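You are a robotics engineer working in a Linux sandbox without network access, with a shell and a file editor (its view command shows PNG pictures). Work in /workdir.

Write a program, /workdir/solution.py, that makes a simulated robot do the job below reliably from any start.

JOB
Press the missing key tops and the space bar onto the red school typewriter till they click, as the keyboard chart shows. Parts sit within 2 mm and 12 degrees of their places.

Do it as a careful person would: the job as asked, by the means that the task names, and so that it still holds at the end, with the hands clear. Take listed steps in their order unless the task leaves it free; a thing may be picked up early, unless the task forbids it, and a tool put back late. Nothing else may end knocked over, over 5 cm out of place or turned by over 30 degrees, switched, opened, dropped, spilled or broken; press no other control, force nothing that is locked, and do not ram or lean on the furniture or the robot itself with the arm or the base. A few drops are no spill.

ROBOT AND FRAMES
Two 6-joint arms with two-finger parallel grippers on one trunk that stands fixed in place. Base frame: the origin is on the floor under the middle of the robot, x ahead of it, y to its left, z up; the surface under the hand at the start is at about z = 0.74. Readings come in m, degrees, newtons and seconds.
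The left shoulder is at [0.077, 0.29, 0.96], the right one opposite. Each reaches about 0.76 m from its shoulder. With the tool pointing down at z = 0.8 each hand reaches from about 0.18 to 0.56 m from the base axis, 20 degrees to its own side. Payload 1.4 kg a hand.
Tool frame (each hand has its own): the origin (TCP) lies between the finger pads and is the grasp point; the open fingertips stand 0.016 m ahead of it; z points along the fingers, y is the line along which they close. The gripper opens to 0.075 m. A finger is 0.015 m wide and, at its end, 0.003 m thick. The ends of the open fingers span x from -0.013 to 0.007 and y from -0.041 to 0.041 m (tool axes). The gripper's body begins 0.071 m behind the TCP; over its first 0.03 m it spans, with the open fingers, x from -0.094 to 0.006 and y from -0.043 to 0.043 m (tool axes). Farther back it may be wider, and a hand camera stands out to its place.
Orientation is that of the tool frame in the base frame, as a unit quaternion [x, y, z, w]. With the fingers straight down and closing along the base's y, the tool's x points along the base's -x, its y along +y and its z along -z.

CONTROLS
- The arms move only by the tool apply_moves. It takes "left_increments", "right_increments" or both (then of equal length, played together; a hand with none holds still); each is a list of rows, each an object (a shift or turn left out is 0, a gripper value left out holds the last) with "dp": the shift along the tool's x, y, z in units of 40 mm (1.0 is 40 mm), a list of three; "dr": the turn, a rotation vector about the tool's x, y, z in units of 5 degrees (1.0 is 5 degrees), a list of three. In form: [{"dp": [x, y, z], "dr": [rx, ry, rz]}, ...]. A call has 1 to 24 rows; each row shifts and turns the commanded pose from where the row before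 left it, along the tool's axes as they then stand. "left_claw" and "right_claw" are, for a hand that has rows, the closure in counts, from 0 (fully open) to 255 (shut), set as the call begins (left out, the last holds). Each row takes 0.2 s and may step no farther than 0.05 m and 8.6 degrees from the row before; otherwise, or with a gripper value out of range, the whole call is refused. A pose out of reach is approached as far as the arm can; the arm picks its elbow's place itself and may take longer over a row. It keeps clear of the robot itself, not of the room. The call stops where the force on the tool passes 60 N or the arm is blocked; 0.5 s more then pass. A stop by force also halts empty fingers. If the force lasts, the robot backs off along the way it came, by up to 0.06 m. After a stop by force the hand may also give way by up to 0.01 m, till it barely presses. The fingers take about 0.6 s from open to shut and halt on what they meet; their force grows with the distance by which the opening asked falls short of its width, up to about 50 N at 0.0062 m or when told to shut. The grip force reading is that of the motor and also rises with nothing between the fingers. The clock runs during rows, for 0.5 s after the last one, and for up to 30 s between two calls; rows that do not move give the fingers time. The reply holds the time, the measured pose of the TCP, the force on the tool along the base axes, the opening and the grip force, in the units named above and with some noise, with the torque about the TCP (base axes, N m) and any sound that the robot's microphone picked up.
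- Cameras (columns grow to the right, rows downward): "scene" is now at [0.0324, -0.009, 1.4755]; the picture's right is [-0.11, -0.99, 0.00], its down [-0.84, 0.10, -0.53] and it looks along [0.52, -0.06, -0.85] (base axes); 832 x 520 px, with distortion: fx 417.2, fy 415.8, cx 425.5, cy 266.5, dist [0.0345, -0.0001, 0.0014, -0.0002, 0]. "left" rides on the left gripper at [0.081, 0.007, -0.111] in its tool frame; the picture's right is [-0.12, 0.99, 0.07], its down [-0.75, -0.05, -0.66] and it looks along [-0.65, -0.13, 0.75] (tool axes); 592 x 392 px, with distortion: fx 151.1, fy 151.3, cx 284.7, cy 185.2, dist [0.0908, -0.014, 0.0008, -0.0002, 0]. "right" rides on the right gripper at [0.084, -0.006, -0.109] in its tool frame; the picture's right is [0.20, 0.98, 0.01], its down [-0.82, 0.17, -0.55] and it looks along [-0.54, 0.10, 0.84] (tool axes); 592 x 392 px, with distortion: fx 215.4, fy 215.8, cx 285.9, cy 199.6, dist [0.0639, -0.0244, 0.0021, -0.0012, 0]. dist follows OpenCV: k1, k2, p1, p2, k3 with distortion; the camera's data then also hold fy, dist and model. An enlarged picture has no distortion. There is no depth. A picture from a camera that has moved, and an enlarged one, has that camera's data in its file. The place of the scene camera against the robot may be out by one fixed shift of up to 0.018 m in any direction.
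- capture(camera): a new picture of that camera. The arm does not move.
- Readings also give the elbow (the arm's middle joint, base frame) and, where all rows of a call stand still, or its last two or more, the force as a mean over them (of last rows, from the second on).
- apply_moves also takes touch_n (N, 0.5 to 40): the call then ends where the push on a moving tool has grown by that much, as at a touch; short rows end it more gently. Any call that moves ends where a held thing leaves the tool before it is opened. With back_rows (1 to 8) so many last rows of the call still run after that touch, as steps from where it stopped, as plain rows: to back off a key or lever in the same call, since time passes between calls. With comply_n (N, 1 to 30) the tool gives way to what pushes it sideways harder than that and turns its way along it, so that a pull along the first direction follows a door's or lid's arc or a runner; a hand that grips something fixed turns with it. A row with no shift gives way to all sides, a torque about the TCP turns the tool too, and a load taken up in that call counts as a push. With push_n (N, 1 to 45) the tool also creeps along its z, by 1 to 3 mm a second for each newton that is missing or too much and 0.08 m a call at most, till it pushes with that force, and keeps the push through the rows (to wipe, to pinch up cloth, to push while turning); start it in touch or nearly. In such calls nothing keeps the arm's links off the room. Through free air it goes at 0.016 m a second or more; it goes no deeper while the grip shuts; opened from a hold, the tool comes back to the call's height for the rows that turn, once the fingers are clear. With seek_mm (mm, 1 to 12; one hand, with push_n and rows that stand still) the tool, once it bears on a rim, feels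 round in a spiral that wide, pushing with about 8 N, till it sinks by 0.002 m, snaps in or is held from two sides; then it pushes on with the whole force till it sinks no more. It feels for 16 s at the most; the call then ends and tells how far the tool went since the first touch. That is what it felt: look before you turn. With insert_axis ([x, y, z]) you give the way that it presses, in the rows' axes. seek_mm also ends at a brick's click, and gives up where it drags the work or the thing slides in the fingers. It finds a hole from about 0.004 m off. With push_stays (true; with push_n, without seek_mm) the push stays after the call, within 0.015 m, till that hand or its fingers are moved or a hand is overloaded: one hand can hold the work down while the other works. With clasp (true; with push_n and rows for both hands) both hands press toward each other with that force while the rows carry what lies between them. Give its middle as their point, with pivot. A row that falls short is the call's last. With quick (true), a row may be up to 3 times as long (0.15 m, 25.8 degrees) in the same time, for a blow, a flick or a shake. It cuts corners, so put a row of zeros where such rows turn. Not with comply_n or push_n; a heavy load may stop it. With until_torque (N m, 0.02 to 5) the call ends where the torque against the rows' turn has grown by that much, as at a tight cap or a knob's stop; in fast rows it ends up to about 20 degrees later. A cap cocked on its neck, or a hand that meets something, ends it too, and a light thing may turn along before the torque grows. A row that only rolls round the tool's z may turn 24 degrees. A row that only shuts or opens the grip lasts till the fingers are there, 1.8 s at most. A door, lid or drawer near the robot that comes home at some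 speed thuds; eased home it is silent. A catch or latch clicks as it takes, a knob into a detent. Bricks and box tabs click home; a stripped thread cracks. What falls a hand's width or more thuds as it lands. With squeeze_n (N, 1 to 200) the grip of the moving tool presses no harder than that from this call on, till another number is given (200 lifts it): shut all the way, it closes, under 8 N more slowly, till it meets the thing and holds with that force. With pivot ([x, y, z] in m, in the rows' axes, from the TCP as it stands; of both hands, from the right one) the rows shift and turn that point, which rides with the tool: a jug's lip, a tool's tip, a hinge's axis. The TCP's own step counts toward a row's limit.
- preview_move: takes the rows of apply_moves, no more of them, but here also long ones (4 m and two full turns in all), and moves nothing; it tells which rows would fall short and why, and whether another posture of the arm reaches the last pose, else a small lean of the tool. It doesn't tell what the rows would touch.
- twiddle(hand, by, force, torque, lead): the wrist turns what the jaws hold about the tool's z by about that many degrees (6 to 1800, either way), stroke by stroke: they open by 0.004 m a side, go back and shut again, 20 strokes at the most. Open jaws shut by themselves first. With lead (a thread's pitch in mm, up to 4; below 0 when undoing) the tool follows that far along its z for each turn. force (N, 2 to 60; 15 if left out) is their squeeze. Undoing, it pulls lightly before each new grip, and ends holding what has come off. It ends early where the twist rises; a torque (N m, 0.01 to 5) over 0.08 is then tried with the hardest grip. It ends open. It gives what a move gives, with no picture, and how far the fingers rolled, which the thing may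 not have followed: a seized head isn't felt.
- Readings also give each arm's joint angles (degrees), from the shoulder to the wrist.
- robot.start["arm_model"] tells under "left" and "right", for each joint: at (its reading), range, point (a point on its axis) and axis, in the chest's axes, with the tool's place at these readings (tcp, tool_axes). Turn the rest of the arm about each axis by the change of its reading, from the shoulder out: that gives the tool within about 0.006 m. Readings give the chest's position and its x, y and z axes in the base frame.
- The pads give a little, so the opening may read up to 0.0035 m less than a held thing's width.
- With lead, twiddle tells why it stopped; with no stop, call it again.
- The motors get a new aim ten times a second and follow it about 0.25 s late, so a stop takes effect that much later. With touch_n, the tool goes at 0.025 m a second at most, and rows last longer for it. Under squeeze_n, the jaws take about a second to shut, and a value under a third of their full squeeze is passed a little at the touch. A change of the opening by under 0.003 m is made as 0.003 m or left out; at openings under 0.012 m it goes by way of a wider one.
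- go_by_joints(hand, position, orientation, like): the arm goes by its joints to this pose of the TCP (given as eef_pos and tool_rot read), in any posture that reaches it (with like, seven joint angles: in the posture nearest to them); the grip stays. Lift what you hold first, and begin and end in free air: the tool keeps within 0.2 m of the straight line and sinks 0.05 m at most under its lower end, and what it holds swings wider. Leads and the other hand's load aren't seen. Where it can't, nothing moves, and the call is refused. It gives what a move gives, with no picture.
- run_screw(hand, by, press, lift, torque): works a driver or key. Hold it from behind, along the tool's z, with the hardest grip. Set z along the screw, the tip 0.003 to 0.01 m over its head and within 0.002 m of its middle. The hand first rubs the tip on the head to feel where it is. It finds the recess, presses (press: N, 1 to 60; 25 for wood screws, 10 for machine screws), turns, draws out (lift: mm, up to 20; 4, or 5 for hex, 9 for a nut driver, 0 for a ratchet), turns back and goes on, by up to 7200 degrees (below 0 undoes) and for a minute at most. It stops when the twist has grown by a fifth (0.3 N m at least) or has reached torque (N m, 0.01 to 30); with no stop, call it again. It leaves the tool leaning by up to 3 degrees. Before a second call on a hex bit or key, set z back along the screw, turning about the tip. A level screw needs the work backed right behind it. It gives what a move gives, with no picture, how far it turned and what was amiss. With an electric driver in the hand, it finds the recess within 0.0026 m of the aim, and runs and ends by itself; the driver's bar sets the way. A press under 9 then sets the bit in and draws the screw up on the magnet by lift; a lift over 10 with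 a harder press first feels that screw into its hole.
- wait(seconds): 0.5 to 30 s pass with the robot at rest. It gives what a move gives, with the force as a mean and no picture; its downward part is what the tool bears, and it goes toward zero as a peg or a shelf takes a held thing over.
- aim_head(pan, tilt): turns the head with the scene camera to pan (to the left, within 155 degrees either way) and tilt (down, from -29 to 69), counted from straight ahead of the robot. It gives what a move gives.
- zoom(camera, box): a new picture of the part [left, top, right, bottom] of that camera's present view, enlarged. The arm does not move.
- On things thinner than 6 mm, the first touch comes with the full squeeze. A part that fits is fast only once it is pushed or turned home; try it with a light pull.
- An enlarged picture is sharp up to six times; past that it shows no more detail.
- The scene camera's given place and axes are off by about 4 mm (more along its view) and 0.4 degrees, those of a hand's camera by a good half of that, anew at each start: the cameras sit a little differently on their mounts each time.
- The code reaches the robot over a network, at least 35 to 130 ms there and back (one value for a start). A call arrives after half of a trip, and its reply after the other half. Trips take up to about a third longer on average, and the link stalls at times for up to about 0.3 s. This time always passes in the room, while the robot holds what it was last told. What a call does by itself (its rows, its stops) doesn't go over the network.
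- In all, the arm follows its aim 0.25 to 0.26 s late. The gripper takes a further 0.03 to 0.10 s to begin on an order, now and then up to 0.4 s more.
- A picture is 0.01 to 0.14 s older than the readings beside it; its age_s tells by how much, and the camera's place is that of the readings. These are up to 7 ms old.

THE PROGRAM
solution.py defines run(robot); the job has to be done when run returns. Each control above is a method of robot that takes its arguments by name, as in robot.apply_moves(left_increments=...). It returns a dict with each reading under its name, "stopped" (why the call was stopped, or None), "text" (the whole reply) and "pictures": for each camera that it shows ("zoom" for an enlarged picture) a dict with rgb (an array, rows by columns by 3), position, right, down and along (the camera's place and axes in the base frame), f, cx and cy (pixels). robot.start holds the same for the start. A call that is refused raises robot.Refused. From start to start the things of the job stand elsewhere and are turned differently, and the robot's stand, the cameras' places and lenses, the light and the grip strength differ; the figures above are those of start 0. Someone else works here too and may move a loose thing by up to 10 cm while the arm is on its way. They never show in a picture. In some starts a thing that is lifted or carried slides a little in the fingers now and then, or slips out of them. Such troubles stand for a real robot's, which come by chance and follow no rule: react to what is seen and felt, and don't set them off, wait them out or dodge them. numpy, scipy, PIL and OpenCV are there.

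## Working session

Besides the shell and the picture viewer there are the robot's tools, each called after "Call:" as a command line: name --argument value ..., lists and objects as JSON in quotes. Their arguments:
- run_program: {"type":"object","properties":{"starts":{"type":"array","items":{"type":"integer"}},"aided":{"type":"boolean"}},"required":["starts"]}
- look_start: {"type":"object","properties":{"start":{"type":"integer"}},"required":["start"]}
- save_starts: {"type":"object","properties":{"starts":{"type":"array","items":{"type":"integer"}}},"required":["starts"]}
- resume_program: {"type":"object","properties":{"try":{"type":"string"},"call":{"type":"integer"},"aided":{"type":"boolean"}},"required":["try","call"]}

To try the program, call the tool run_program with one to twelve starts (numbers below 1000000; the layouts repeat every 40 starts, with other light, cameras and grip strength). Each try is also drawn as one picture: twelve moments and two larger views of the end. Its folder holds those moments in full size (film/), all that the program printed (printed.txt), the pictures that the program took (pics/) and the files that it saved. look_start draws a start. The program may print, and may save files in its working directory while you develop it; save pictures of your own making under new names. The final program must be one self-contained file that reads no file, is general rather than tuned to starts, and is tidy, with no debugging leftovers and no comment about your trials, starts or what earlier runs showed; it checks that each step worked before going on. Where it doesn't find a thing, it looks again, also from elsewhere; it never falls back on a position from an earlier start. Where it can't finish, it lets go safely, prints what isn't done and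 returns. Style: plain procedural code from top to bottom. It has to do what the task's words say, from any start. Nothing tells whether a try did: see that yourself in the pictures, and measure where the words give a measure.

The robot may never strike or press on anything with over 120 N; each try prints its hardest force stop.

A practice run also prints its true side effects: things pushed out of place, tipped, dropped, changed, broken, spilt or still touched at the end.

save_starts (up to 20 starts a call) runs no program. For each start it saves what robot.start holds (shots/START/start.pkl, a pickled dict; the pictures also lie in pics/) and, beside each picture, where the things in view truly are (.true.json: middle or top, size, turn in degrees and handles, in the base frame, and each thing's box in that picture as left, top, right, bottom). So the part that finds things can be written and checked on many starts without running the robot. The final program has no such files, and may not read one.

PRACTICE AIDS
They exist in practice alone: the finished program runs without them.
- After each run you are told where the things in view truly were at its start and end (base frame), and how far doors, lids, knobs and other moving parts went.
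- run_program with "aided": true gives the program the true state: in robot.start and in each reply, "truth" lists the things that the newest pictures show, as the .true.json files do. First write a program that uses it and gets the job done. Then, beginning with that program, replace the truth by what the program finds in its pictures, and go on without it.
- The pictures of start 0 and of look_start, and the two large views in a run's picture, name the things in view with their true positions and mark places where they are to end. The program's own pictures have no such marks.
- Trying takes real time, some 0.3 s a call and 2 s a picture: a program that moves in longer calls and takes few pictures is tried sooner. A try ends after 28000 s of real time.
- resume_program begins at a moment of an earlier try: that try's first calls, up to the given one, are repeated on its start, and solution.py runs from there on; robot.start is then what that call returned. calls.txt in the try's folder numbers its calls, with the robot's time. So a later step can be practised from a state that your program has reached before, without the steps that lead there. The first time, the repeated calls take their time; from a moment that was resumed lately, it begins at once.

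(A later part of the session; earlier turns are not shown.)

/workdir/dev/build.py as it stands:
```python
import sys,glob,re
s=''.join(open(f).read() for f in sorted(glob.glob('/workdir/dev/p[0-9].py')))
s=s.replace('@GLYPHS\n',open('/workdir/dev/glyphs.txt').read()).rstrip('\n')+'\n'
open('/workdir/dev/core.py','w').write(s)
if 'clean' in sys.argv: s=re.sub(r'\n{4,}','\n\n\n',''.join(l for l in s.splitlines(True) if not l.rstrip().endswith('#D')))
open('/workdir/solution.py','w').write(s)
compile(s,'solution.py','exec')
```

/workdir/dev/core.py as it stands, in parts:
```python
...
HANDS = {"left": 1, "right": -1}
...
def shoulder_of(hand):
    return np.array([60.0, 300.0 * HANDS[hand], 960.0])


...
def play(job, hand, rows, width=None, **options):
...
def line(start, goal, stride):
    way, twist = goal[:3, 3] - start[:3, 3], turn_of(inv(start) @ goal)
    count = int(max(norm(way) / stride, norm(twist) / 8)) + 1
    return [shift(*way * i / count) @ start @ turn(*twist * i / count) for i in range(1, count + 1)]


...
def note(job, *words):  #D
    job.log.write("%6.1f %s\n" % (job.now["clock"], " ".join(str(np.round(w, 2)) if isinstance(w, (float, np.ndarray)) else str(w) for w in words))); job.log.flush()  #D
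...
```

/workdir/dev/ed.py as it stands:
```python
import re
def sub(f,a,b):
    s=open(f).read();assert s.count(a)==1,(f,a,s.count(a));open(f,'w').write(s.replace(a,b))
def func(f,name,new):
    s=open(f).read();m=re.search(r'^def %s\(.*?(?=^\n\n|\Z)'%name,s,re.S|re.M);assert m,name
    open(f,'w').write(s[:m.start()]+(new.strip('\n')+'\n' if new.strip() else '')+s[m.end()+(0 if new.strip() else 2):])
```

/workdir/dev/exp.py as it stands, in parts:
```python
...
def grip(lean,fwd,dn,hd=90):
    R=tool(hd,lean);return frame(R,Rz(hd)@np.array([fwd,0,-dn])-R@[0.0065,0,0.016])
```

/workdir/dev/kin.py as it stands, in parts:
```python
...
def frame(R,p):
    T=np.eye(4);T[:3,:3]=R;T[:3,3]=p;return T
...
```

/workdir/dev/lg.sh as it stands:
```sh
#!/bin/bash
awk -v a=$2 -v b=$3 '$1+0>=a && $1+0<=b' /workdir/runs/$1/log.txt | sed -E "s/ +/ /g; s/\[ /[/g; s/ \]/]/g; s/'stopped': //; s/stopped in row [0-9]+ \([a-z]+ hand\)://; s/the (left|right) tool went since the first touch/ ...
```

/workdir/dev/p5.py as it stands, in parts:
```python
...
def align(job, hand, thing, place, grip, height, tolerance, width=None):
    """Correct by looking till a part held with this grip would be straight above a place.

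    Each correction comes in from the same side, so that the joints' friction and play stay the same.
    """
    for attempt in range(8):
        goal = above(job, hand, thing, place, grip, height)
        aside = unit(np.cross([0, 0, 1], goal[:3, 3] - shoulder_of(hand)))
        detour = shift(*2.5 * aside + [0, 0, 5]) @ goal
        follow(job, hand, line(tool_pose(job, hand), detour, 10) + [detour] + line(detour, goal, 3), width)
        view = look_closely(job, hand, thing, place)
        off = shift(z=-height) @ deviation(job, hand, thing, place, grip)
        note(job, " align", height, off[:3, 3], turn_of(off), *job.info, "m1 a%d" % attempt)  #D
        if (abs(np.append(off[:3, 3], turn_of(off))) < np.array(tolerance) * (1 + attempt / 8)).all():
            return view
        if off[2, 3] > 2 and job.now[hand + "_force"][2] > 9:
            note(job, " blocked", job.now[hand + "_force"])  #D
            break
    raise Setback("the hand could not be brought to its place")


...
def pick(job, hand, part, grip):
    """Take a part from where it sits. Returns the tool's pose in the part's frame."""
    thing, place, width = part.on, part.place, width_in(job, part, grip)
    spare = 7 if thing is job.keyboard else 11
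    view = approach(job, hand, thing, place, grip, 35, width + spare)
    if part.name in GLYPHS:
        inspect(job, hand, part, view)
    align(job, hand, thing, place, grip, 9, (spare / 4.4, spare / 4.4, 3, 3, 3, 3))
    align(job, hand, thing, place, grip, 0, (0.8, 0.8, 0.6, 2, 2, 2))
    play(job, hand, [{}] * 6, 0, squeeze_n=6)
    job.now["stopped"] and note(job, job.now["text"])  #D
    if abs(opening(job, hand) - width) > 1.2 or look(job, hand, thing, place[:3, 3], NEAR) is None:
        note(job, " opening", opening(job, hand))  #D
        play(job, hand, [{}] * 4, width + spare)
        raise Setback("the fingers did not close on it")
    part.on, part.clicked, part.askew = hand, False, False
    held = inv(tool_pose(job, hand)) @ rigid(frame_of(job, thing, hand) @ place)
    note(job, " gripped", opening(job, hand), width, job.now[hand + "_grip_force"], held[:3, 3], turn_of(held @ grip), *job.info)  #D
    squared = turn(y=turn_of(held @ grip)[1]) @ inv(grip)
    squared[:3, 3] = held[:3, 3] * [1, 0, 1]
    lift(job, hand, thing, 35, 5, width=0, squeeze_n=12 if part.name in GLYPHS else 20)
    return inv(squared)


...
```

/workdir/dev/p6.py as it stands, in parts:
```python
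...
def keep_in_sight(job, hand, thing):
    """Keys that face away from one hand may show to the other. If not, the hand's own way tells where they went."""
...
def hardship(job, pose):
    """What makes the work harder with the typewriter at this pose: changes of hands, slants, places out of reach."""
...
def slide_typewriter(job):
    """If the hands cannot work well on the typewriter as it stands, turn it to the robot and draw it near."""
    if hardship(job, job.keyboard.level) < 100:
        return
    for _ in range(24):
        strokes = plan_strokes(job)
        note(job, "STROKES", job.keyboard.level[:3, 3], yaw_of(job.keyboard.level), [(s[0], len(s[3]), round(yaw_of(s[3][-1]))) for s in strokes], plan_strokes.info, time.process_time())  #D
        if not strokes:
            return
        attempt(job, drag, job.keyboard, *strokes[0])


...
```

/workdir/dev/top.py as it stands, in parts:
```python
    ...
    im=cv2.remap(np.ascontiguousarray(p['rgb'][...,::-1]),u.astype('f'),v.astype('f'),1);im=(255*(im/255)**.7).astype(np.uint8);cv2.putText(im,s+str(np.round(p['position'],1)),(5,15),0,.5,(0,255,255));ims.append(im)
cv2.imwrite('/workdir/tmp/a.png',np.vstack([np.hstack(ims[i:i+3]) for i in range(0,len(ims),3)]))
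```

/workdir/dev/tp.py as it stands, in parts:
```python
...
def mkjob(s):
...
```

Call:
run_program --starts '[0,1,2,4,5,6,151,55]' --aided true

```text
start 0: the program ran to its end; ended at 840 s after 702 calls; force stops 0; side effects: none; picture: runs/043_start0/film.png
truly, at the start (base frame, m): red school typewriter middle [0.537, -0.037, 0.816], turned -87.0 degrees; space bar middle [0.507, -0.298, 0.762], turned -87.0 degrees; letter a key top middle [0.383, -0.304, 0.761], turned -87.0 degrees; letter s key top middle [0.452, 0.314, 0.761], turned -89.0 degrees; letter d key top middle [0.37, 0.265, 0.761], turned -89.0 degrees; letter f key top middle [0.426, -0.349, 0.761], turned -87.0 degrees; letter g key top middle [0.413, 0.218, 0.761], turned -89.0 degrees; letter h key top middle [0.385, -0.351, 0.761], turned -87.0 degrees; letter j key top middle [0.424, -0.302, 0.761], turned -87.0 degrees; letter k key top middle [0.454, 0.219, 0.761], turned -89.0 degrees; letter l key top middle [0.411, 0.313, 0.761], turned -89.0 degrees; letter z key top middle [0.371, 0.217, 0.761], turned -89.0 degrees; letter x key top middle [0.465, -0.3, 0.761], turned -87.0 degrees; letter c key top middle [0.422, -0.255, 0.761], turned -87.0 degrees; letter v key top middle [0.369, 0.312, 0.761], turned -89.0 degrees; letter b key top middle [0.463, -0.252, 0.761], turned -87.0 degrees
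truly, at the end (base frame, m): red school typewriter middle [0.537, -0.037, 0.816], turned -87.0 degrees; space bar middle [0.508, -0.302, 0.762], turned -86.0 degrees; letter a key top middle [0.384, -0.311, 0.761], turned -89.0 degrees; letter s key top middle [0.469, 0.317, 0.757], turned -86.0 degrees; letter d key top middle [0.369, 0.264, 0.761], turned -92.0 degrees; letter f key top middle [0.429, -0.356, 0.761], turned -86.0 degrees; letter g key top middle [0.413, 0.218, 0.761], turned -85.0 degrees; letter h key top middle [0.388, -0.359, 0.761], turned -85.0 degrees; letter j key top middle [0.425, -0.308, 0.761], turned -86.0 degrees; letter k key top middle [0.43, 0.216, 0.755], turned -92.0 degrees; letter l key top middle [0.409, 0.313, 0.761], turned -87.0 degrees; letter z key top middle [0.372, 0.216, 0.761], turned -87.0 degrees; letter x key top middle [0.467, -0.305, 0.761], turned -86.0 degrees; letter c key top middle [0.422, -0.261, 0.761], turned -86.0 degrees; letter v key top middle [0.368, 0.311, 0.761], turned -87.0 degrees; letter b key top middle [0.463, -0.258, 0.761], turned -86.0 degrees

start 1: the program ran to its end; ended at 743 s after 622 calls; force stops 1, the hardest at 60 N; side effects: none; picture: runs/043_start1/film.png
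truly, at the start (base frame, m): red school typewriter middle [0.445, -0.122, 0.818], turned -86.0 degrees; space bar middle [0.427, -0.364, 0.768], turned 114.0 degrees; letter a key top middle [0.32, -0.412, 0.767], turned -66.0 degrees; letter s key top middle [0.402, 0.215, 0.767], turned -88.0 degrees; letter d key top middle [0.326, 0.167, 0.767], turned -88.0 degrees; letter f key top middle [0.374, -0.437, 0.767], turned -66.0 degrees; letter g key top middle [0.367, 0.124, 0.767], turned -88.0 degrees; letter h key top middle [0.338, -0.453, 0.767], turned -66.0 degrees; letter j key top middle [0.356, -0.396, 0.767], turned -66.0 degrees; letter k key top middle [0.406, 0.125, 0.767], turned -88.0 degrees; letter l key top middle [0.363, 0.213, 0.767], turned -88.0 degrees; letter z key top middle [0.327, 0.122, 0.767], turned -88.0 degrees; letter x key top middle [0.391, -0.38, 0.767], turned -66.0 degrees; letter c key top middle [0.337, -0.355, 0.767], turned -66.0 degrees; letter v key top middle [0.324, 0.211, 0.767], turned -88.0 degrees; letter b key top middle [0.373, -0.339, 0.767], turned -66.0 degrees
truly, at the end (base frame, m): red school typewriter middle [0.445, -0.122, 0.818], turned -86.0 degrees; space bar middle [0.393, -0.39, 0.768], turned 110.0 degrees; letter a key top middle [0.283, -0.43, 0.767], turned -70.0 degrees; letter s key top middle [0.413, 0.216, 0.767], turned -92.0 degrees; letter d key top middle [0.333, 0.173, 0.767], turned -89.0 degrees; letter f key top middle [0.334, -0.459, 0.767], turned -70.0 degrees; letter g key top middle [0.371, 0.127, 0.767], turned -91.0 degrees; letter h key top middle [0.298, -0.473, 0.767], turned -70.0 degrees; letter j key top middle [0.319, -0.417, 0.767], turned -70.0 degrees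; letter k key top middle [0.411, 0.126, 0.767], turned -88.0 degrees; letter l key top middle [0.374, 0.217, 0.767], turned -86.0 degrees; letter z key top middle [0.333, 0.128, 0.767], turned -91.0 degrees; letter x key top middle [0.356, -0.404, 0.767], turned -74.0 degrees; letter c key top middle [0.305, -0.375, 0.767], turned -70.0 degrees; letter v key top middle [0.514, 0.204, 0.754], turned -165.0 degrees; letter b key top middle [0.341, -0.362, 0.767], turned -72.0 degrees

start 2: the program ran to its end; ended at 793 s after 680 calls; force stops 0; side effects: none; picture: runs/043_start2/film.png
truly, at the start (base frame, m): red school typewriter middle [0.575, 0.031, 0.809], turned -72.0 degrees; space bar middle [0.557, -0.288, 0.755], turned -87.0 degrees; letter a key top middle [0.432, -0.294, 0.754], turned -87.0 degrees; letter s key top middle [0.448, 0.343, 0.754], turned -68.0 degrees; letter d key top middle [0.39, 0.267, 0.754], turned -68.0 degrees; letter f key top middle [0.476, -0.34, 0.754], turned -87.0 degrees; letter g key top middle [0.446, 0.239, 0.754], turned -68.0 degrees; letter h key top middle [0.434, -0.342, 0.754], turned -87.0 degrees; letter j key top middle [0.474, -0.292, 0.754], turned -87.0 degrees; letter k key top middle [0.485, 0.255, 0.754], turned -68.0 degrees; letter l key top middle [0.41, 0.327, 0.754], turned -68.0 degrees; letter z key top middle [0.408, 0.223, 0.754], turned -68.0 degrees; letter x key top middle [0.515, -0.29, 0.754], turned -87.0 degrees; letter c key top middle [0.471, -0.245, 0.754], turned -87.0 degrees; letter v key top middle [0.372, 0.311, 0.754], turned -68.0 degrees; letter b key top middle [0.513, -0.243, 0.754], turned -87.0 degrees
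truly, at the end (base frame, m): red school typewriter middle [0.575, 0.031, 0.809], turned -72.0 degrees; space bar middle [0.564, -0.284, 0.755], turned -86.0 degrees; letter a key top middle [0.44, -0.293, 0.754], turned -86.0 degrees; letter s key top middle [0.45, 0.352, 0.754], turned -69.0 degrees; letter d key top middle [0.389, 0.277, 0.754], turned -69.0 degrees; letter f key top middle [0.513, -0.336, 0.748], turned -88.0 degrees; letter g key top middle [0.445, 0.248, 0.754], turned -69.0 degrees; letter h key top middle [0.441, -0.333, 0.752], turned -77.0 degrees; letter j key top middle [0.481, -0.291, 0.754], turned -86.0 degrees; letter k key top middle [0.484, 0.263, 0.754], turned -69.0 degrees; letter l key top middle [0.411, 0.337, 0.754], turned -69.0 degrees; letter z key top middle [0.406, 0.233, 0.754], turned -73.0 degrees; letter x key top middle [0.523, -0.288, 0.754], turned -85.0 degrees; letter c key top middle [0.478, -0.243, 0.754], turned -86.0 degrees; letter v key top middle [0.372, 0.322, 0.754], turned -70.0 degrees; letter b key top middle [0.519, -0.24, 0.754], turned -84.0 degrees

start 4: the program ran to its end; ended at 840 s after 719 calls; force stops 1, the hardest at 86 N; side effects: none; picture: runs/043_start4/film.png
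truly, at the start (base frame, m): red school typewriter middle [0.527, -0.079, 0.805], turned -100.0 degrees; space bar middle [0.428, -0.373, 0.752], turned 98.0 degrees; letter a key top middle [0.309, -0.391, 0.752], turned -82.0 degrees; letter s key top middle [0.489, 0.208, 0.752], turned -107.0 degrees; letter d key top middle [0.398, 0.188, 0.752], turned -107.0 degrees; letter f key top middle [0.355, -0.431, 0.752], turned -82.0 degrees; letter g key top middle [0.423, 0.132, 0.752], turned -107.0 degrees; letter h key top middle [0.316, -0.437, 0.752], turned -82.0 degrees; letter j key top middle [0.349, -0.385, 0.752], turned -82.0 degrees; letter k key top middle [0.461, 0.12, 0.752], turned -107.0 degrees; letter l key top middle [0.45, 0.22, 0.752], turned -107.0 degrees; letter z key top middle [0.384, 0.144, 0.752], turned -107.0 degrees; letter x key top middle [0.388, -0.379, 0.752], turned -82.0 degrees; letter c key top middle [0.342, -0.34, 0.752], turned -82.0 degrees; letter v key top middle [0.412, 0.232, 0.752], turned -107.0 degrees; letter b key top middle [0.382, -0.334, 0.752], turned -82.0 degrees
truly, at the end (base frame, m): red school typewriter middle [0.527, -0.079, 0.805], turned -100.0 degrees; space bar middle [0.43, -0.376, 0.752], turned 99.0 degrees; letter a key top middle [0.311, -0.395, 0.752], turned -82.0 degrees; letter s key top middle [0.489, 0.209, 0.752], turned -107.0 degrees; letter d key top middle [0.399, 0.188, 0.752], turned -107.0 degrees; letter f key top middle [0.358, -0.434, 0.752], turned -81.0 degrees; letter g key top middle [0.425, 0.132, 0.752], turned -107.0 degrees; letter h key top middle [0.319, -0.441, 0.752], turned -80.0 degrees; letter j key top middle [0.351, -0.389, 0.752], turned -81.0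 degrees; letter k key top middle [0.463, 0.121, 0.752], turned -107.0 degrees; letter l key top middle [0.451, 0.22, 0.752], turned -107.0 degrees; letter z key top middle [0.386, 0.143, 0.752], turned -102.0 degrees; letter x key top middle [0.409, -0.382, 0.748], turned -69.0 degrees; letter c key top middle [0.343, -0.343, 0.752], turned -82.0 degrees; letter v key top middle [0.412, 0.232, 0.752], turned -107.0 degrees; letter b key top middle [0.383, -0.337, 0.752], turned -81.0 degrees

start 5: the program ran to its end; ended at 772 s after 651 calls; force stops 0; side effects: none; picture: runs/043_start5/film.png
truly, at the start (base frame, m): red school typewriter middle [0.544, -0.013, 0.817], turned -92.0 degrees; space bar middle [0.507, -0.308, 0.765], turned 94.0 degrees; letter a key top middle [0.388, -0.317, 0.765], turned -86.0 degrees; letter s key top middle [0.456, 0.327, 0.765], turned -85.0 degrees; letter d key top middle [0.382, 0.274, 0.765], turned -85.0 degrees; letter f key top middle [0.431, -0.359, 0.765], turned -86.0 degrees; letter g key top middle [0.425, 0.232, 0.765], turned -85.0 degrees; letter h key top middle [0.392, -0.362, 0.765], turned -86.0 degrees; letter j key top middle [0.428, -0.314, 0.765], turned -86.0 degrees; letter k key top middle [0.465, 0.236, 0.765], turned -85.0 degrees; letter l key top middle [0.417, 0.323, 0.765], turned -85.0 degrees; letter z key top middle [0.386, 0.228, 0.765], turned -85.0 degrees; letter x key top middle [0.467, -0.311, 0.765], turned -86.0 degrees; letter c key top middle [0.424, -0.269, 0.765], turned -86.0 degrees; letter v key top middle [0.377, 0.319, 0.765], turned -85.0 degrees; letter b key top middle [0.464, -0.266, 0.765], turned -86.0 degrees
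truly, at the end (base frame, m): red school typewriter middle [0.544, -0.013, 0.817], turned -92.0 degrees; space bar middle [0.514, -0.316, 0.765], turned 92.0 degrees; letter a key top middle [0.395, -0.32, 0.765], turned -89.0 degrees; letter s key top middle [0.453, 0.342, 0.765], turned -84.0 degrees; letter d key top middle [0.38, 0.288, 0.765], turned -84.0 degrees; letter f key top middle [0.436, -0.364, 0.765], turned -90.0 degrees; letter g key top middle [0.424, 0.247, 0.765], turned -83.0 degrees; letter h key top middle [0.396, -0.366, 0.765], turned -85.0 degrees; letter j key top middle [0.435, -0.319, 0.765], turned -88.0 degrees; letter k key top middle [0.464, 0.252, 0.765], turned -87.0 degrees; letter l key top middle [0.414, 0.337, 0.765], turned -87.0 degrees; letter z key top middle [0.385, 0.23, 0.761], turned -82.0 degrees; letter x key top middle [0.475, -0.317, 0.765], turned -88.0 degrees; letter c key top middle [0.433, -0.273, 0.765], turned -90.0 degrees; letter v key top middle [0.374, 0.333, 0.765], turned -83.0 degrees; letter b key top middle [0.473, -0.272, 0.765], turned -88.0 degrees

start 6: the program ran to its end; ended at 806 s after 693 calls; force stops 0; side effects: none; picture: runs/043_start6/film.png
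truly, at the start (base frame, m): red school typewriter middle [0.498, 0.033, 0.815], turned -75.0 degrees; space bar middle [0.423, -0.291, 0.762], turned -94.0 degrees; letter a key top middle [0.302, -0.282, 0.762], turned -94.0 degrees; letter s key top middle [0.424, 0.347, 0.762], turned -98.0 degrees; letter d key top middle [0.337, 0.313, 0.762], turned -98.0 degrees; letter f key top middle [0.339, -0.331, 0.762], turned -94.0 degrees; letter g key top middle [0.37, 0.262, 0.762], turned -98.0 degrees; letter h key top middle [0.299, -0.328, 0.762], turned -94.0 degrees; letter j key top middle [0.343, -0.285, 0.762], turned -94.0 degrees; letter k key top middle [0.41, 0.256, 0.762], turned -98.0 degrees; letter l key top middle [0.384, 0.353, 0.762], turned -98.0 degrees; letter z key top middle [0.33, 0.268, 0.762], turned -98.0 degrees; letter x key top middle [0.383, -0.288, 0.762], turned -94.0 degrees; letter c key top middle [0.346, -0.239, 0.762], turned -94.0 degrees; letter v key top middle [0.344, 0.359, 0.762], turned -98.0 degrees; letter b key top middle [0.386, -0.242, 0.762], turned -94.0 degrees
truly, at the end (base frame, m): red school typewriter middle [0.498, 0.033, 0.815], turned -75.0 degrees; space bar middle [0.424, -0.296, 0.762], turned -93.0 degrees; letter a key top middle [0.303, -0.289, 0.762], turned -85.0 degrees; letter s key top middle [0.431, 0.328, 0.756], turned -144.0 degrees; letter d key top middle [0.348, 0.298, 0.758], turned 141.0 degrees; letter f key top middle [0.341, -0.337, 0.762], turned -94.0 degrees; letter g key top middle [0.372, 0.271, 0.762], turned -107.0 degrees; letter h key top middle [0.301, -0.336, 0.762], turned -93.0 degrees; letter j key top middle [0.344, -0.291, 0.762], turned -94.0 degrees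; letter k key top middle [0.428, 0.291, 0.756], turned -19.0 degrees; letter l key top middle [0.385, 0.363, 0.762], turned -99.0 degrees; letter z key top middle [0.332, 0.277, 0.762], turned -97.0 degrees; letter x key top middle [0.384, -0.294, 0.762], turned -95.0 degrees; letter c key top middle [0.347, -0.245, 0.762], turned -94.0 degrees; letter v key top middle [0.342, 0.344, 0.758], turned -127.0 degrees; letter b key top middle [0.387, -0.275, 0.756], turned 89.0 degrees

start 151: the program ran to its end; ended at 733 s after 620 calls; force stops 0; side effects: none; picture: runs/043_start151/film.png
truly, at the start (base frame, m): red school typewriter middle [0.537, -0.017, 0.814], turned -92.0 degrees; space bar middle [0.438, -0.298, 0.764], turned 104.0 degrees; letter a key top middle [0.325, -0.326, 0.763], turned -76.0 degrees; letter s key top middle [0.464, 0.336, 0.763], turned -77.0 degrees; letter d key top middle [0.398, 0.275, 0.763], turned -77.0 degrees; letter f key top middle [0.373, -0.36, 0.763], turned -76.0 degrees; letter g key top middle [0.446, 0.241, 0.763], turned -77.0 degrees; letter h key top middle [0.335, -0.369, 0.763], turned -76.0 degrees; letter j key top middle [0.362, -0.316, 0.763], turned -76.0 degrees; letter k key top middle [0.484, 0.25, 0.763], turned -77.0 degrees; letter l key top middle [0.426, 0.328, 0.763], turned -77.0 degrees; letter z key top middle [0.408, 0.232, 0.763], turned -77.0 degrees; letter x key top middle [0.4, -0.307, 0.763], turned -76.0 degrees; letter c key top middle [0.352, -0.273, 0.763], turned -76.0 degrees; letter v key top middle [0.388, 0.319, 0.763], turned -77.0 degrees; letter b key top middle [0.39, -0.264, 0.763], turned -76.0 degrees
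truly, at the end (base frame, m): red school typewriter middle [0.537, -0.017, 0.814], turned -92.0 degrees; space bar middle [0.442, -0.298, 0.764], turned 102.0 degrees; letter a key top middle [0.328, -0.322, 0.763], turned -78.0 degrees; letter s key top middle [0.462, 0.338, 0.763], turned -76.0 degrees; letter d key top middle [0.397, 0.276, 0.763], turned -76.0 degrees; letter f key top middle [0.375, -0.358, 0.763], turned -78.0 degrees; letter g key top middle [0.446, 0.243, 0.763], turned -76.0 degrees; letter h key top middle [0.337, -0.366, 0.763], turned -78.0 degrees; letter j key top middle [0.366, -0.314, 0.763], turned -79.0 degrees; letter k key top middle [0.484, 0.252, 0.763], turned -76.0 degrees; letter l key top middle [0.421, 0.348, 0.76], turned 93.0 degrees; letter z key top middle [0.409, 0.233, 0.763], turned -76.0 degrees; letter x key top middle [0.404, -0.306, 0.763], turned -78.0 degrees; letter c key top middle [0.356, -0.271, 0.763], turned -77.0 degrees; letter v key top middle [0.387, 0.319, 0.763], turned -76.0 degrees; letter b key top middle [0.394, -0.263, 0.763], turned -78.0 degrees

start 55: the program ran to its end; ended at 796 s after 686 calls; force stops 0; side effects: top m on the floor; picture: runs/043_start55/film.png
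truly, at the start (base frame, m): red school typewriter middle [0.628, -0.007, 0.821], turned -103.0 degrees; space bar middle [0.558, -0.317, 0.768], turned 69.0 degrees; letter a key top middle [0.445, -0.275, 0.768], turned -111.0 degrees; letter s key top middle [0.554, 0.344, 0.768], turned -90.0 degrees; letter d key top middle [0.474, 0.297, 0.768], turned -90.0 degrees; letter g key top middle [0.514, 0.251, 0.768], turned -90.0 degrees; letter j key top middle [0.483, -0.289, 0.768], turned -111.0 degrees; letter k key top middle [0.555, 0.252, 0.768], turned -90.0 degrees; letter l key top middle [0.514, 0.343, 0.768], turned -90.0 degrees; letter z key top middle [0.474, 0.251, 0.768], turned -90.0 degrees; letter x key top middle [0.521, -0.303, 0.768], turned -111.0 degrees; letter c key top middle [0.499, -0.246, 0.768], turned -111.0 degrees; letter v key top middle [0.473, 0.343, 0.768], turned -90.0 degrees; letter b key top middle [0.537, -0.26, 0.768], turned -111.0 degrees; letter n key top middle [0.554, 0.298, 0.768], turned -90.0 degrees; letter m key top middle [0.461, -0.232, 0.768], turned -111.0 degrees
truly, at the end (base frame, m): red school typewriter middle [0.628, -0.007, 0.821], turned -103.0 degrees; space bar middle [0.563, -0.326, 0.768], turned 69.0 degrees; letter a key top middle [0.451, -0.281, 0.768], turned -112.0 degrees; letter s key top middle [0.558, 0.345, 0.768], turned -91.0 degrees; letter d key top middle [0.476, 0.301, 0.768], turned -90.0 degrees; letter f key top middle [0.471, -0.339, 0.768], turned -110.0 degrees; letter g key top middle [0.515, 0.254, 0.768], turned -91.0 degrees; letter h key top middle [0.434, -0.325, 0.768], turned -111.0 degrees; letter j key top middle [0.488, -0.296, 0.768], turned -111.0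 degrees; letter k key top middle [0.555, 0.253, 0.768], turned -91.0 degrees; letter l key top middle [0.517, 0.346, 0.768], turned -90.0 degrees; letter z key top middle [0.476, 0.255, 0.768], turned -91.0 degrees; letter x key top middle [0.526, -0.311, 0.768], turned -111.0 degrees; letter c key top middle [0.505, -0.254, 0.768], turned -111.0 degrees; letter v key top middle [0.467, 0.343, 0.764], turned -91.0 degrees; letter b key top middle [0.533, -0.287, 0.764], turned -121.0 degrees
```

```bash
cd /workdir && cat > dev/x1a.py <<'EOF'
import re,glob,sys,pickle,numpy as np
T=[]
for d in sorted(glob.glob('/workdir/runs/%s_*'%sys.argv[1])):
    tr={};f=open(d+'/dump.pkl','rb')
    while 1:
        try:x=pickle.load(f)
        except EOFError:break
        if 'truth' in x: tr[x['n']]={t['name']:np.array(t['centre']+[t['yaw']/1000])*1000 for t in x['truth'] or []}
    for l in open(d+'/log.txt'):
        m=re.search(r'align 0 \[(.*?)\].* #(\d+)',l)
        if m:n=int(m[2]);al=np.array(m[1].split(),float)
        if 'TRIAL' in l:
            w=l.split();a,b,c=tr[n],tr[n+1],tr.get(n+2,tr[n+1])
            def jump(a,b):
                ks=[k for k in a if k in b and 'key' in k];D=np.array([b[k]-a[k] for k in ks]).reshape(-1,4)
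                return (np.linalg.norm(D[:,:3],axis=1).max(),abs(D[:,3]).max()) if len(D) else (0,0)
            T.append(dict(run=d[-8:],n=n,name=w[2],hand=w[3],sq=w[4],q=int(w[5]),off=float(w[6]),sh=float(w[7]),tot=float(w[8]),first=float(w[10]),op=float(w[11]),gf=float(w[12]),dt=float(w[13]),stop=w[14]=='True',j=jump(a,b),j2=jump(b,c),al=al))
if __name__=='__main__':
  for sq in sorted({t['sq'] for t in T}):
    R=[t for t in T if t['sq']==sq];e=np.array([abs(t['sh']-t['off']) for t in R])
    print(sq,len(R),'first',np.percentile([t['first'] for t in R],[10,50,90]),'gf',np.percentile([t['gf'] for t in R],[10,50,90]),'dt',np.median([t['dt'] for t in R]),'excess',np.percentile(e,[50,90,99]).round(2),'jolts',sum(t['j'][0]>4.5 or t['stop'] for t in R),'yaw>5',sum(t['j'][1]>5 for t in R),'after',sum(t['j2'][0]>4.5 for t in R))
  for t in T:
    if t['j'][0]>4.5 or t['j2'][0]>4.5 or t['stop']: print(t['run'],t['n'],t['name'],t['sq'],'q',t['q'],'off',t['off'],'sh',t['sh'],t['tot'],'op',t['first'],t['op'],'z',t['al'][2],int(t['stop']),np.round(t['j']),np.round(t['j2']))
EOF
python3 dev/x1a.py 043
```

```text
1 302 first [-0.19   0.16   0.526] gf [4.8 5.5 6.1] dt 2.7 excess [0.58 1.24 2.  ] jolts 3 yaw>5 11 after 1
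3 303 first [-0.19  0.1   0.49] gf [5.4 6.4 7.1] dt 2.7 excess [0.56 1.2  2.19] jolts 6 yaw>5 17 after 4
6 301 first [-0.39 -0.03  0.29] gf [ 5.8  8.6 10.4] dt 2.7 excess [0.6  1.23 2.09] jolts 3 yaw>5 7 after 5
3_start0 264 Z 1 q 0 off -0.08 sh -0.55 1.13 op -0.2 -0.2 z -0.09 0 [24.  5.] [1. 3.]
3_start1 38 M 6 q -90 off -0.94 sh -1.2 1.39 op 0.16 0.16 z 0.06 0 [2. 0.] [5. 1.]
3_start1 52 M 3 q -90 off -0.94 sh -0.29 0.42 op 0.16 0.16 z -0.31 0 [1. 1.] [5. 2.]
3_start1 63 V 3 q -90 off -4.92 sh -0.24 0.41 op 1.76 1.76 z 0.17 1 [1. 0.] [282. 110.]
3_start1 71 F 3 q 0 off 2.31 sh 1.58 1.58 op 0.17 0.17 z 0.66 0 [2. 6.] [361. 166.]
3_start1 73 F 1 q 0 off 1.46 sh 0.52 0.93 op 1.47 1.47 z 0.34 0 [13. 19.] [0. 0.]
3_start1 193 H 6 q -90 off -0.31 sh -0.72 0.72 op 0.16 0.16 z 0.19 0 [1. 1.] [5. 2.]
start151 65 V 3 q 90 off 0.21 sh 0.18 0.81 op 0.55 0.55 z 0.21 0 [ 21. 168.] [1. 0.]
3_start2 243 H 6 q 90 off -1.39 sh -4.0 4.51 op 0.53 0.53 z 0.39 0 [34.  3.] [ 9. 10.]
3_start4 239 H 6 q -90 off -0.36 sh 2.2 2.23 op -0.39 -0.39 z 0.5 1 [7. 2.] [4. 3.]
3_start4 241 H 3 q -90 off -0.11 sh 0.2 0.51 op -0.09 -0.09 z 0.11 0 [1. 3.] [18. 12.]
3_start5 264 Z 3 q 0 off 1.51 sh 6.07 6.76 op 1.71 1.71 z 0.87 0 [ 7. 13.] [0. 0.]
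_start55 57 M 6 q 90 off 1.19 sh 0.66 0.73 op 0.19 0.19 z -0.53 0 [0. 0.] [5. 1.]
_start55 65 V 6 q 90 off -2.35 sh -1.59 1.59 op 0.19 0.19 z 1.2 0 [2. 0.] [1009.   51.]
_start55 81 V 1 q 90 off 1.24 sh 0.19 0.26 op 0.19 0.19 z 0.31 0 [1. 1.] [8. 2.]
_start55 84 V 6 q 90 off 2.91 sh -4.72 4.73 op -3.01 -3.01 z -1.12 0 [5. 2.] [1. 1.]
_start55 160 C 3 q 0 off 0.61 sh 1.52 1.53 op 0.36 0.36 z -0.48 0 [21. 11.] [0. 0.]
3_start6 182 C 1 q 0 off 1.03 sh 2.47 2.47 op 0.29 0.29 z 1.09 0 [ 27. 182.] [1. 0.]
3_start6 200 L 3 q 0 off -0.8 sh 0.11 0.11 op 0.29 0.29 z 0.99 0 [31. 48.] [2. 0.]
3_start6 212 L 3 q 0 off 1.15 sh 3.34 3.47 op 0.29 0.29 z -0.09 0 [ 32. 239.] [1. 0.]
```

```bash
cd /workdir && cat > dev/x1b.py <<'EOF'
import re,glob,sys,pickle,numpy as np
T=[]
for d in sorted(glob.glob('/workdir/runs/%s_*'%sys.argv[1])):
    tr={};f=open(d+'/dump.pkl','rb')
    while 1:
        try:x=pickle.load(f)
        except EOFError:break
        if 'truth' in x: tr[x['n']]={t['name']:np.array(t['centre']+[t['yaw']/1000,t['tilt']/1000])*1000 for t in x['truth'] or []}
    last=None
    for l in open(d+'/log.txt'):
        m=re.search(r'align 0 \[(.*?)\] \[(.*?)\].* #(\d+)',l)
        if m:n=int(m[3]);al=np.array((m[1]+' '+m[2]).split(),float)
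        if 'TRIAL' in l:
            w=l.split();a,b=tr[n],tr[n+1];me='letter %s key top'%w[2].lower()
            ks=[k for k in a if k in b and 'key' in k and k!=me and me in a and np.linalg.norm(a[k][:2]-a[me][:2])<130]
            if len(ks)<2 or me not in b: continue
            D=np.array([b[k]-a[k] for k in ks]);y=D[:,3]-float(w[9])
            i=i+1 if last==w[2] else 0;last=w[2]
            T.append(dict(run=d[-8:],n=n,i=i,name=w[2],sq=w[4],q=abs(int(w[5])),off=float(w[6]),sh=float(w[7]),al=al,shock=abs(y).max()>1.9,my=b[me][3]-a[me][3],tilt=b[me][4],y=abs(y).max()))
print(len(T),sum(t['shock'] for t in T))
def by(name,f):
    G={}
    for t in T:G.setdefault(f(t),[]).append(t['shock'])
    print(name,' '.join('%s:%d/%d'%(k,sum(v),len(v)) for k,v in sorted(G.items())))
by('sq',lambda t:t['sq']);by('q',lambda t:t['q']);by('run',lambda t:t['run']);by('name',lambda t:t['name']);by('i',lambda t:min(t['i'],3))
by('offx',lambda t:int(np.clip(round(t['al'][0]*2),-4,4)) if t['q']==0 else 9);by('offy',lambda t:int(np.clip(round(t['al'][1]*2),-4,4)) if t['q'] else 9)
by('sh',lambda t:min(int(abs(t['sh'])*4),6));by('z',lambda t:int(np.clip(round(t['al'][2]*2),-2,2)));by('myyaw',lambda t:int(min(abs(t['my']),5)));by('tilt',lambda t:int(min(t['tilt'],5)))
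EOF
python3 dev/x1b.py 043
```

```text
790 49
sq 1:15/263 3:21/264 6:13/263
q 0:35/569 90:14/221
run 3_start0:2/105 3_start1:9/87 3_start2:2/102 3_start4:0/105 3_start5:2/94 3_start6:8/105 _start55:9/102 start151:17/90
name C:11/120 F:3/120 G:9/120 H:8/117 L:4/100 V:6/104 Z:8/109
i 0:2/55 1:4/55 2:2/54 3:41/626
offx -4:2/15 -3:3/40 -2:2/97 -1:6/164 0:10/145 1:10/75 2:2/27 3:0/5 4:0/1 9:14/221
offy -4:0/3 -3:1/9 -2:1/17 -1:4/47 0:2/60 1:5/56 2:1/22 3:0/5 4:0/2 9:35/569
sh 0:11/239 1:4/179 2:6/120 3:9/96 4:3/49 5:3/37 6:13/70
z -2:1/29 -1:1/54 0:17/190 1:14/248 2:16/269
myyaw 0:18/451 1:20/239 2:4/50 3:4/19 4:0/12 5:3/19
tilt 0:18/483 1:12/170 2:8/67 3:1/24 4:1/15 5:9/31
```

```bash
cd /workdir && cat > dev/x1c.py <<'EOF'
import sys;sys.argv=['','043']
from x1a import *
import cv2
im=np.full((2*260,8*200,3),255,np.uint8)
for i,r in enumerate(sorted({t['run'] for t in T})):
  for j,h in enumerate(('left','right')):
    ox,oy=100+200*i,130+260*j
    cv2.line(im,(ox-95,oy),(ox+95,oy),(0,0,0));cv2.line(im,(ox,oy-120),(ox,oy+120),(0,0,0));cv2.line(im,(ox-80,oy+80),(ox+80,oy-80),(200,200,200))
    cv2.putText(im,r[-4:]+h[0],(ox-90,oy-105),0,.5,(0,0,0))
    for t in T:
      if t['run']==r and t['hand']==h: cv2.circle(im,(int(ox+40*t['off']),int(oy-40*t['sh'])),2,(0,0,255) if t['q']==0 else (255,0,0),-1)
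cv2.imwrite('/workdir/tmp/a.png',im)
EOF
cd dev && python3 x1c.py
```

```text
(no output)
```

View /workdir/tmp/a.png

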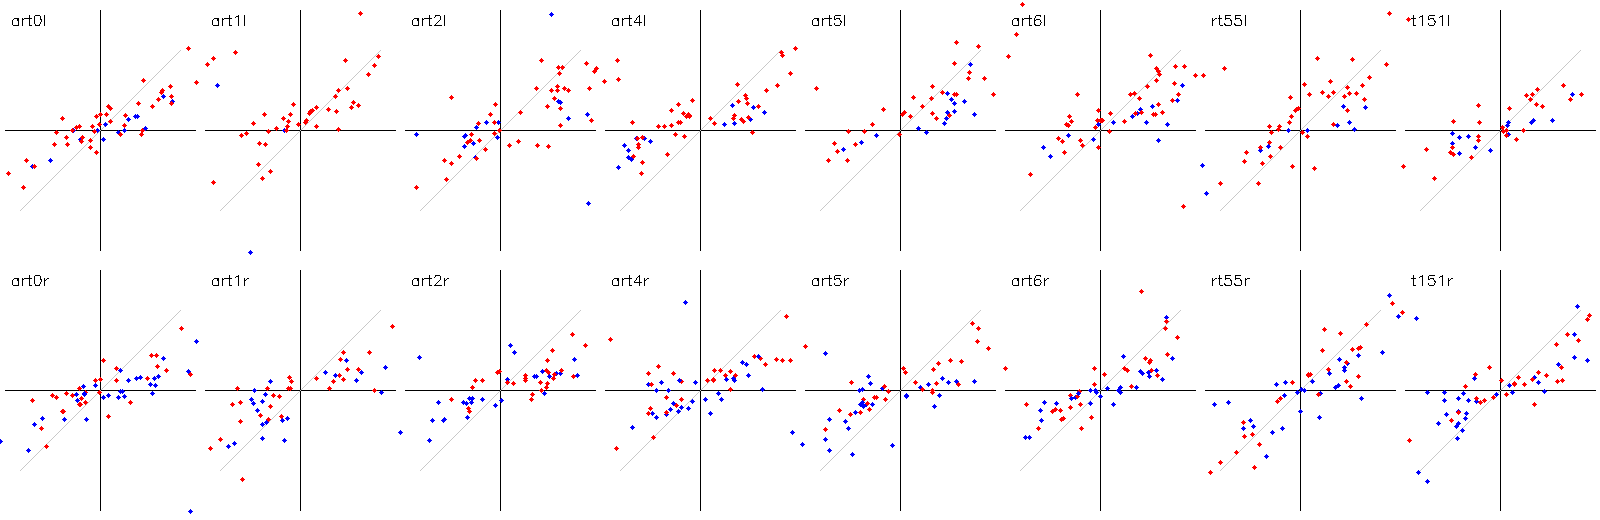

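```bash
cd /workdir/dev && python3 - <<'EOF'
from ed import *
sub('p5.py','''    align(job, hand, thing, place, grip, 0, (0.8, 0.8, 0.6, 2, 2, 2))
    play(job, hand, [{}] * 6, 0, squeeze_n=6)
''','''    align(job, hand, thing, place, grip, 0, (*0.8 - 0.45 * abs(grip[:2, 1]), 0.6, 2, 2, 2))
    play(job, hand, [{}] * 2, 0, squeeze_n=6)
''')
sub('p5.py','''    job.now["stopped"] and note(job, job.now["text"])  #D
''','')
sub('p5.py','''    """Take a part from where it sits. Returns the tool's pose in the part's frame."""''','''    """Take a part, well centred so as not to jog the others. Returns the tool's pose in the part's frame."""''')
sub('p5.py','for attempt in range(8):\n        goal','for attempt in range(10):\n        goal')
sub('p6.py','''    if hardship(job, job.keyboard.level) < 100:''','''    keep_in_sight(job, max(HANDS, key=lambda hand: HANDS[hand] * job.keyboard.level[1, 3]), job.keyboard)
    if hardship(job, job.keyboard.level) < 100:''')
EOF
python3 build.py; cat reach.py | head -30; python3 tp.py 24 17
```

```text
from exp import *
import json,glob
def cik(h,T):
    s=1 if h=='right' else -1
    x,z=T[:3,0],T[:3,2]
    w=T[:3,3]-0.166*z-0.045*x-[0.06,-0.3*s,0.96]
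    phi=np.arctan2(w[1],w[0]);er=np.array([np.cos(phi),np.sin(phi),0]);en=np.array([-er[1],er[0],0])
    d=unit(z-en*(z@en));j4=w-0.074*d
    r,hz=j4@er-0.02,j4[2];D=np.hypot(r,hz);L1,L2=0.264,0.2523
    bend=np.arccos(np.clip((D*D-L1*L1-L2*L2)/(2*L1*L2),-1,1))
    q2=np.arctan2(r,hz)-np.arctan2(L2*np.sin(bend),L1+L2*np.cos(bend));q3=bend+np.radians(13.77)
    q4=np.arctan2(d@er,d[2])%(2*np.pi)-q2-q3
    q5=np.pi/2-s*np.arcsin(z@en)
    a=np.cross(en,d);q6=np.arctan2(np.cross(a,x)@z,a@x)*s
    q=np.degrees([s*phi,q2,q3,q4,q5,q6])
    return q,min((0.5163-D)*1000,(88-abs(q[3]))*2,(118-abs(q[5]))*2,(88-abs(q[4]-90))*2)
def layout(s):
    T={}
    for f in glob.glob(f'/workdir/shots/{s}/pics/*.true.json'):
        for t in json.load(open(f))['things']: T[t['name']]=t
    t=T['red school typewriter'];sc=t['size'][0]/0.35;z=t['foot_top_z'][0]
    W=frame(Rz(t['yaw']),[*t['centre'][:2],z]);R={}
    for h in RK:
        c=[(T[f'letter {n.lower()} key top'],v) for n,v in RK[h].items() if f'letter {n.lower()} key top' in T]
        if c:
            o=np.array([t['centre']-Rz(t['yaw'])@v*sc for t,v in c]);assert o.std(0).max()<0.002,s
            R[h]=frame(Rz(c[0][0]['yaw']),o.mean(0)+[0,0,0.0045])
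    return sc,W,R
if __name__=='__main__':
  st=pickle.load(open('/workdir/shots/0/start.pkl','rb'))
24 410 | l3,-139 q-90 l20 n6/1>(583,78,12) i5 => 25 sp pull 80 8s
17 1329 => 1329 N V Z SH L K G D S pull 0 14s
```

Call:
look_start --start 57

```text
clock: 0.0
left_eef_pos: [0.0693, 0.5709, 0.9941]
left_tool_rot: [-0.002, 1.0, 0.001, -0.004]
left_force: [0.0, 0.3, -0.4]
left_wrist_torque: [0.0, 0.01, 0.0]
left_width: 0.0749
left_grip_force: 0.0
left_joint angles: [-78.7, 0.9, 0.0, 100.6, 78.5, 90.4, -78.5]
left_elbow: [0.0649, 0.324, 1.2241]
right_eef_pos: [0.3073, -0.3006, 0.884]
right_tool_rot: [-0.001, 1.0, -0.002, 0.0]
right_force: [0.4, 0.4, -0.4]
right_wrist_torque: [0.01, 0.01, 0.02]
right_width: 0.0749
right_grip_force: 0.1
right_joint angles: [0.0, 8.4, 0.0, 117.9, 53.7, 90.2, -0.1]
right_elbow: [0.118, -0.3, 1.2212]
chest position: [-0.0, 0.0, 0.9599]
chest axes: [[1.0, 0.0, 0.0], [0.0, 1.0, 0.0], [0.0, 0.0, 1.0]]
pictures: runs/044_start57/pics/000_scene.png, runs/044_start57/pics/000_right.png, runs/044_start57/pics/000_left.png
```

```bash
cd /workdir && python3 - <<'EOF'
import cv2,numpy as np
a=[cv2.imread('runs/044_start57/pics/000_%s.png'%n) for n in('scene','left')]
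a[1]=cv2.resize(a[1],None,fx=520/a[1].shape[0],fy=520/a[1].shape[0])
a[0]=cv2.resize(a[0],(a[0].shape[1]*520//a[0].shape[0],520))
cv2.imwrite('tmp/a.png',np.hstack(a))
EOF
ls -d runs/*start17 runs/*start57 runs/*start97 shots/17 shots/57 2>/dev/null; python3 -c "
import pickle;s=pickle.load(open('/workdir/shots/0/start.pkl','rb'));m=s['arm_model']['left']
print(m if not isinstance(m,dict) else {k:v for k,v in m.items()})"
```

```text
runs/030_start17
runs/031_start17
runs/033_start17
runs/038_start17
runs/044_start57
shots/17
{'at': [30.59, 15.26, 0.01, 81.88, 83.29, 89.81, 30.35], 'range': [[-148.0, 173.0], [-88.0, 118.0], [0.0, 0.0], [2.0, 175.0], [-88.0, 88.0], [2.0, 178.0], [-118.0, 118.0]], 'point': [[0.06, 0.3, -0.0409], [0.0772, 0.2898, 0.0], [0.0772, 0.2898, 0.0], [0.137, 0.2545, 0.2547], [0.3527, 0.127, 0.2838], [0.3862, 0.1072, 0.2095], [0.352, 0.1273, 0.1745]], 'axis': [[0.0, 0.0, -1.0], [0.5088, 0.8609, 0.0], [0.0, 0.0, 0.0], [0.5088, 0.8609, 0.0], [0.5088, 0.8609, 0.0], [0.8608, -0.5088, -0.0073], [0.008, -0.0009, 1.0]], 'slides': [False, False, False, False, False, False, False], 'tcp': [0.3069, 0.1276, 0.0439], 'tool_axes': [[-1.0, 0.0041, 0.008], [0.0041, 1.0, 0.0009], [-0.008, 0.0009, -1.0]]}
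```

View /workdir/tmp/a.png

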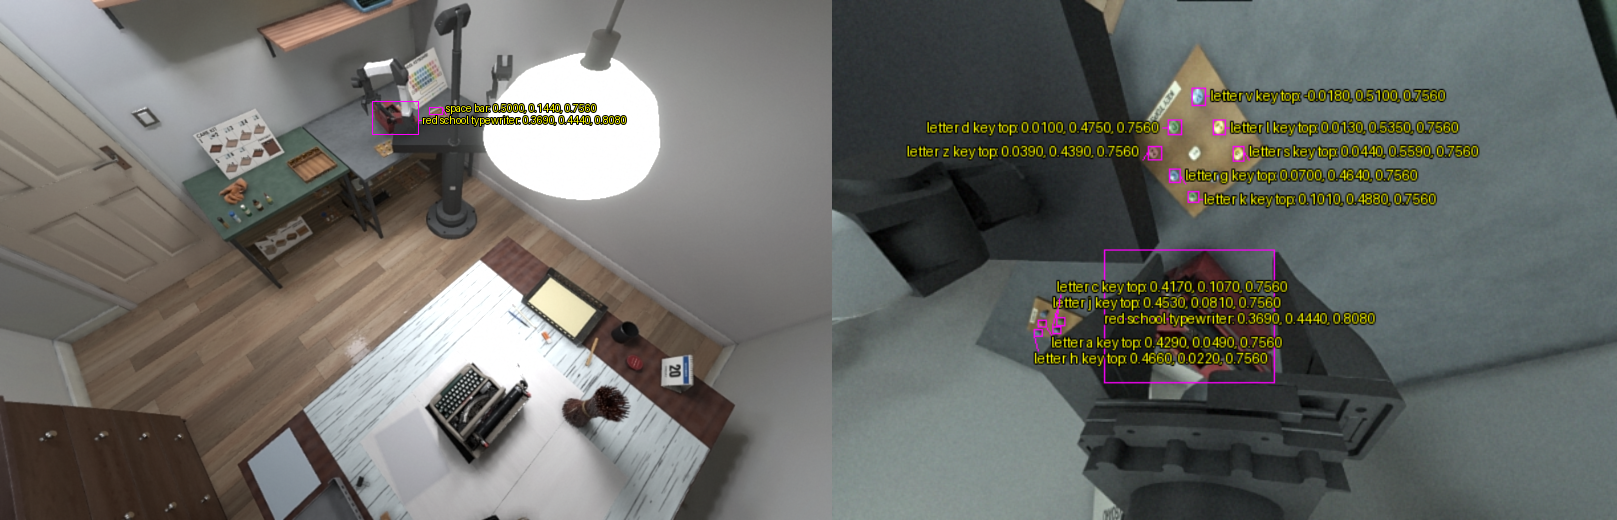

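```bash
cd /workdir/dev && sed -n 142,194p p1.py; python3 - <<'EOF'
from tp import *
print(sorted((round(min(norm((r.level[:2,3]-shoulder_of(h)[:2])) for r in mkjob(s).racks for h in HANDS)),s) for s in range(40))[:8])
EOF
./lg.sh 038_start17 0 100 120 | grep -v "spot_" | head
```

```text
def locate(view, pose, marks, centre, radii, back=None, back_hidden=False):
    """Refine the pose of the keyboard, or of a rack whose board ends at back. None if it isn't there."""
    expected = apply(pose, centre)
    for radius in radii:
        clues = glyph_clues(view, pose, marks, radius)
        glyphs = len(clues)
        if back:
            edges = outline_clues(view, pose, board_corners(back), view.warmth, 0.1, radius, 7)
            clues += [clue for clue in edges
                      if (clue[0][2] > BOARD_TOP - 1 or radii is WIDE) and (clue[0][1] < 60 or not back_hidden)]
        pose, agree, doubt = fit_pose(view, pose, clues, centre, np.geomspace(1.5 * radius, max(0.7, radius / 8), 4))
    locate.info = (int(agree[:glyphs].sum()), glyphs, int(agree[glyphs:].sum()), len(agree) - glyphs, round(float(doubt), 2))  #D
    letters, edges = agree[:glyphs].sum(), agree[glyphs:].sum()
    surprise = norm(apply(pose, centre) - expected)
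    enough = letters + edges / 5 >= (5 if surprise < 6 else 7) and (letters >= 3 or surprise < min(radii[0], 25))
    return pose if enough and agree.mean() > 0.55 and doubt < 1.5 and pose[2, 2] > 0.95 * norm(pose[:3, 2]) else None


def spot(view, layer, wanted, plane, step, extent):
    """Search a level plane for a pattern that is turned any way. Returns the best correlation and its pose."""
    count = int(extent / step)
    layer = cv2.GaussianBlur(layer, (0, 0), 0.4 * step * view.focal / norm(plane[:3, 3] - view.eye))
    found = []
    for yaw in np.arange(0, 360, 250 / wanted.shape[1]):
        patch = rectify(layer, view.matrix @ plane @ turn(z=yaw), count, count, step)
        patch[::2, ::2] += layer.std() / 4
        _, score, _, corner = cv2.minMaxLoc(cv2.matchTemplate(patch, wanted, cv2.TM_CCOEFF_NORMED))
        x, y = (np.array(corner) + np.array(wanted.shape[1::-1]) // 2 - count) * step
        found.append((score, plane @ turn(z=yaw) @ shift(x, y)))
    return max(found, key=lambda item: item[0])


def spot_keyboard(view, aim, size):
    """A first guess of the keyboard's pose, from the colours of its two full rows and the housing behind them."""
    middle, step = np.array([-4, -53, 58]), 3
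    sheet = np.full((17, 61, 3), RED)
    for legends, x, pitch, y, _ in FITTED_ROWS[:2]:
        for i, name in enumerate(legends[:10]):
            column, row = np.round(([x + pitch * i, y] - middle[:2]) / step).astype(int) + [30, 8]
            sheet[max(row - 3, 0):row + 4, max(column - 3, 0):] = colour_of(name)
    score, pose = spot(view, chroma(view.rgb), chroma(sheet), shift(*aim[:2], 800) @ scaled(size), step, 270)
    spot.score = score  #D
    return pose @ shift(*-middle) if score > 0.62 else None


def spot_rack(view, aim, size):
    """A first guess of a rack's pose, from its label."""
    wanted = template(tuple(LABEL), (31, 4.5), 1.0, LABEL_SIZE)
    score, pose = spot(view, view.grey, wanted, shift(*aim[:2], 752) @ scaled(size), 1.0, 170)
    spot.score = score  #D
    return pose @ shift(0, -LABEL_Y, -LABEL_Z) if score > 0.58 else None


[(198, 17), (268, 36), (271, 33), (283, 6), (283, 35), (290, 19), (298, 7), (301, 4)]awk: fatal: cannot open file `/workdir/runs/038_start17/log.txt' for reading: No such file or directory
```

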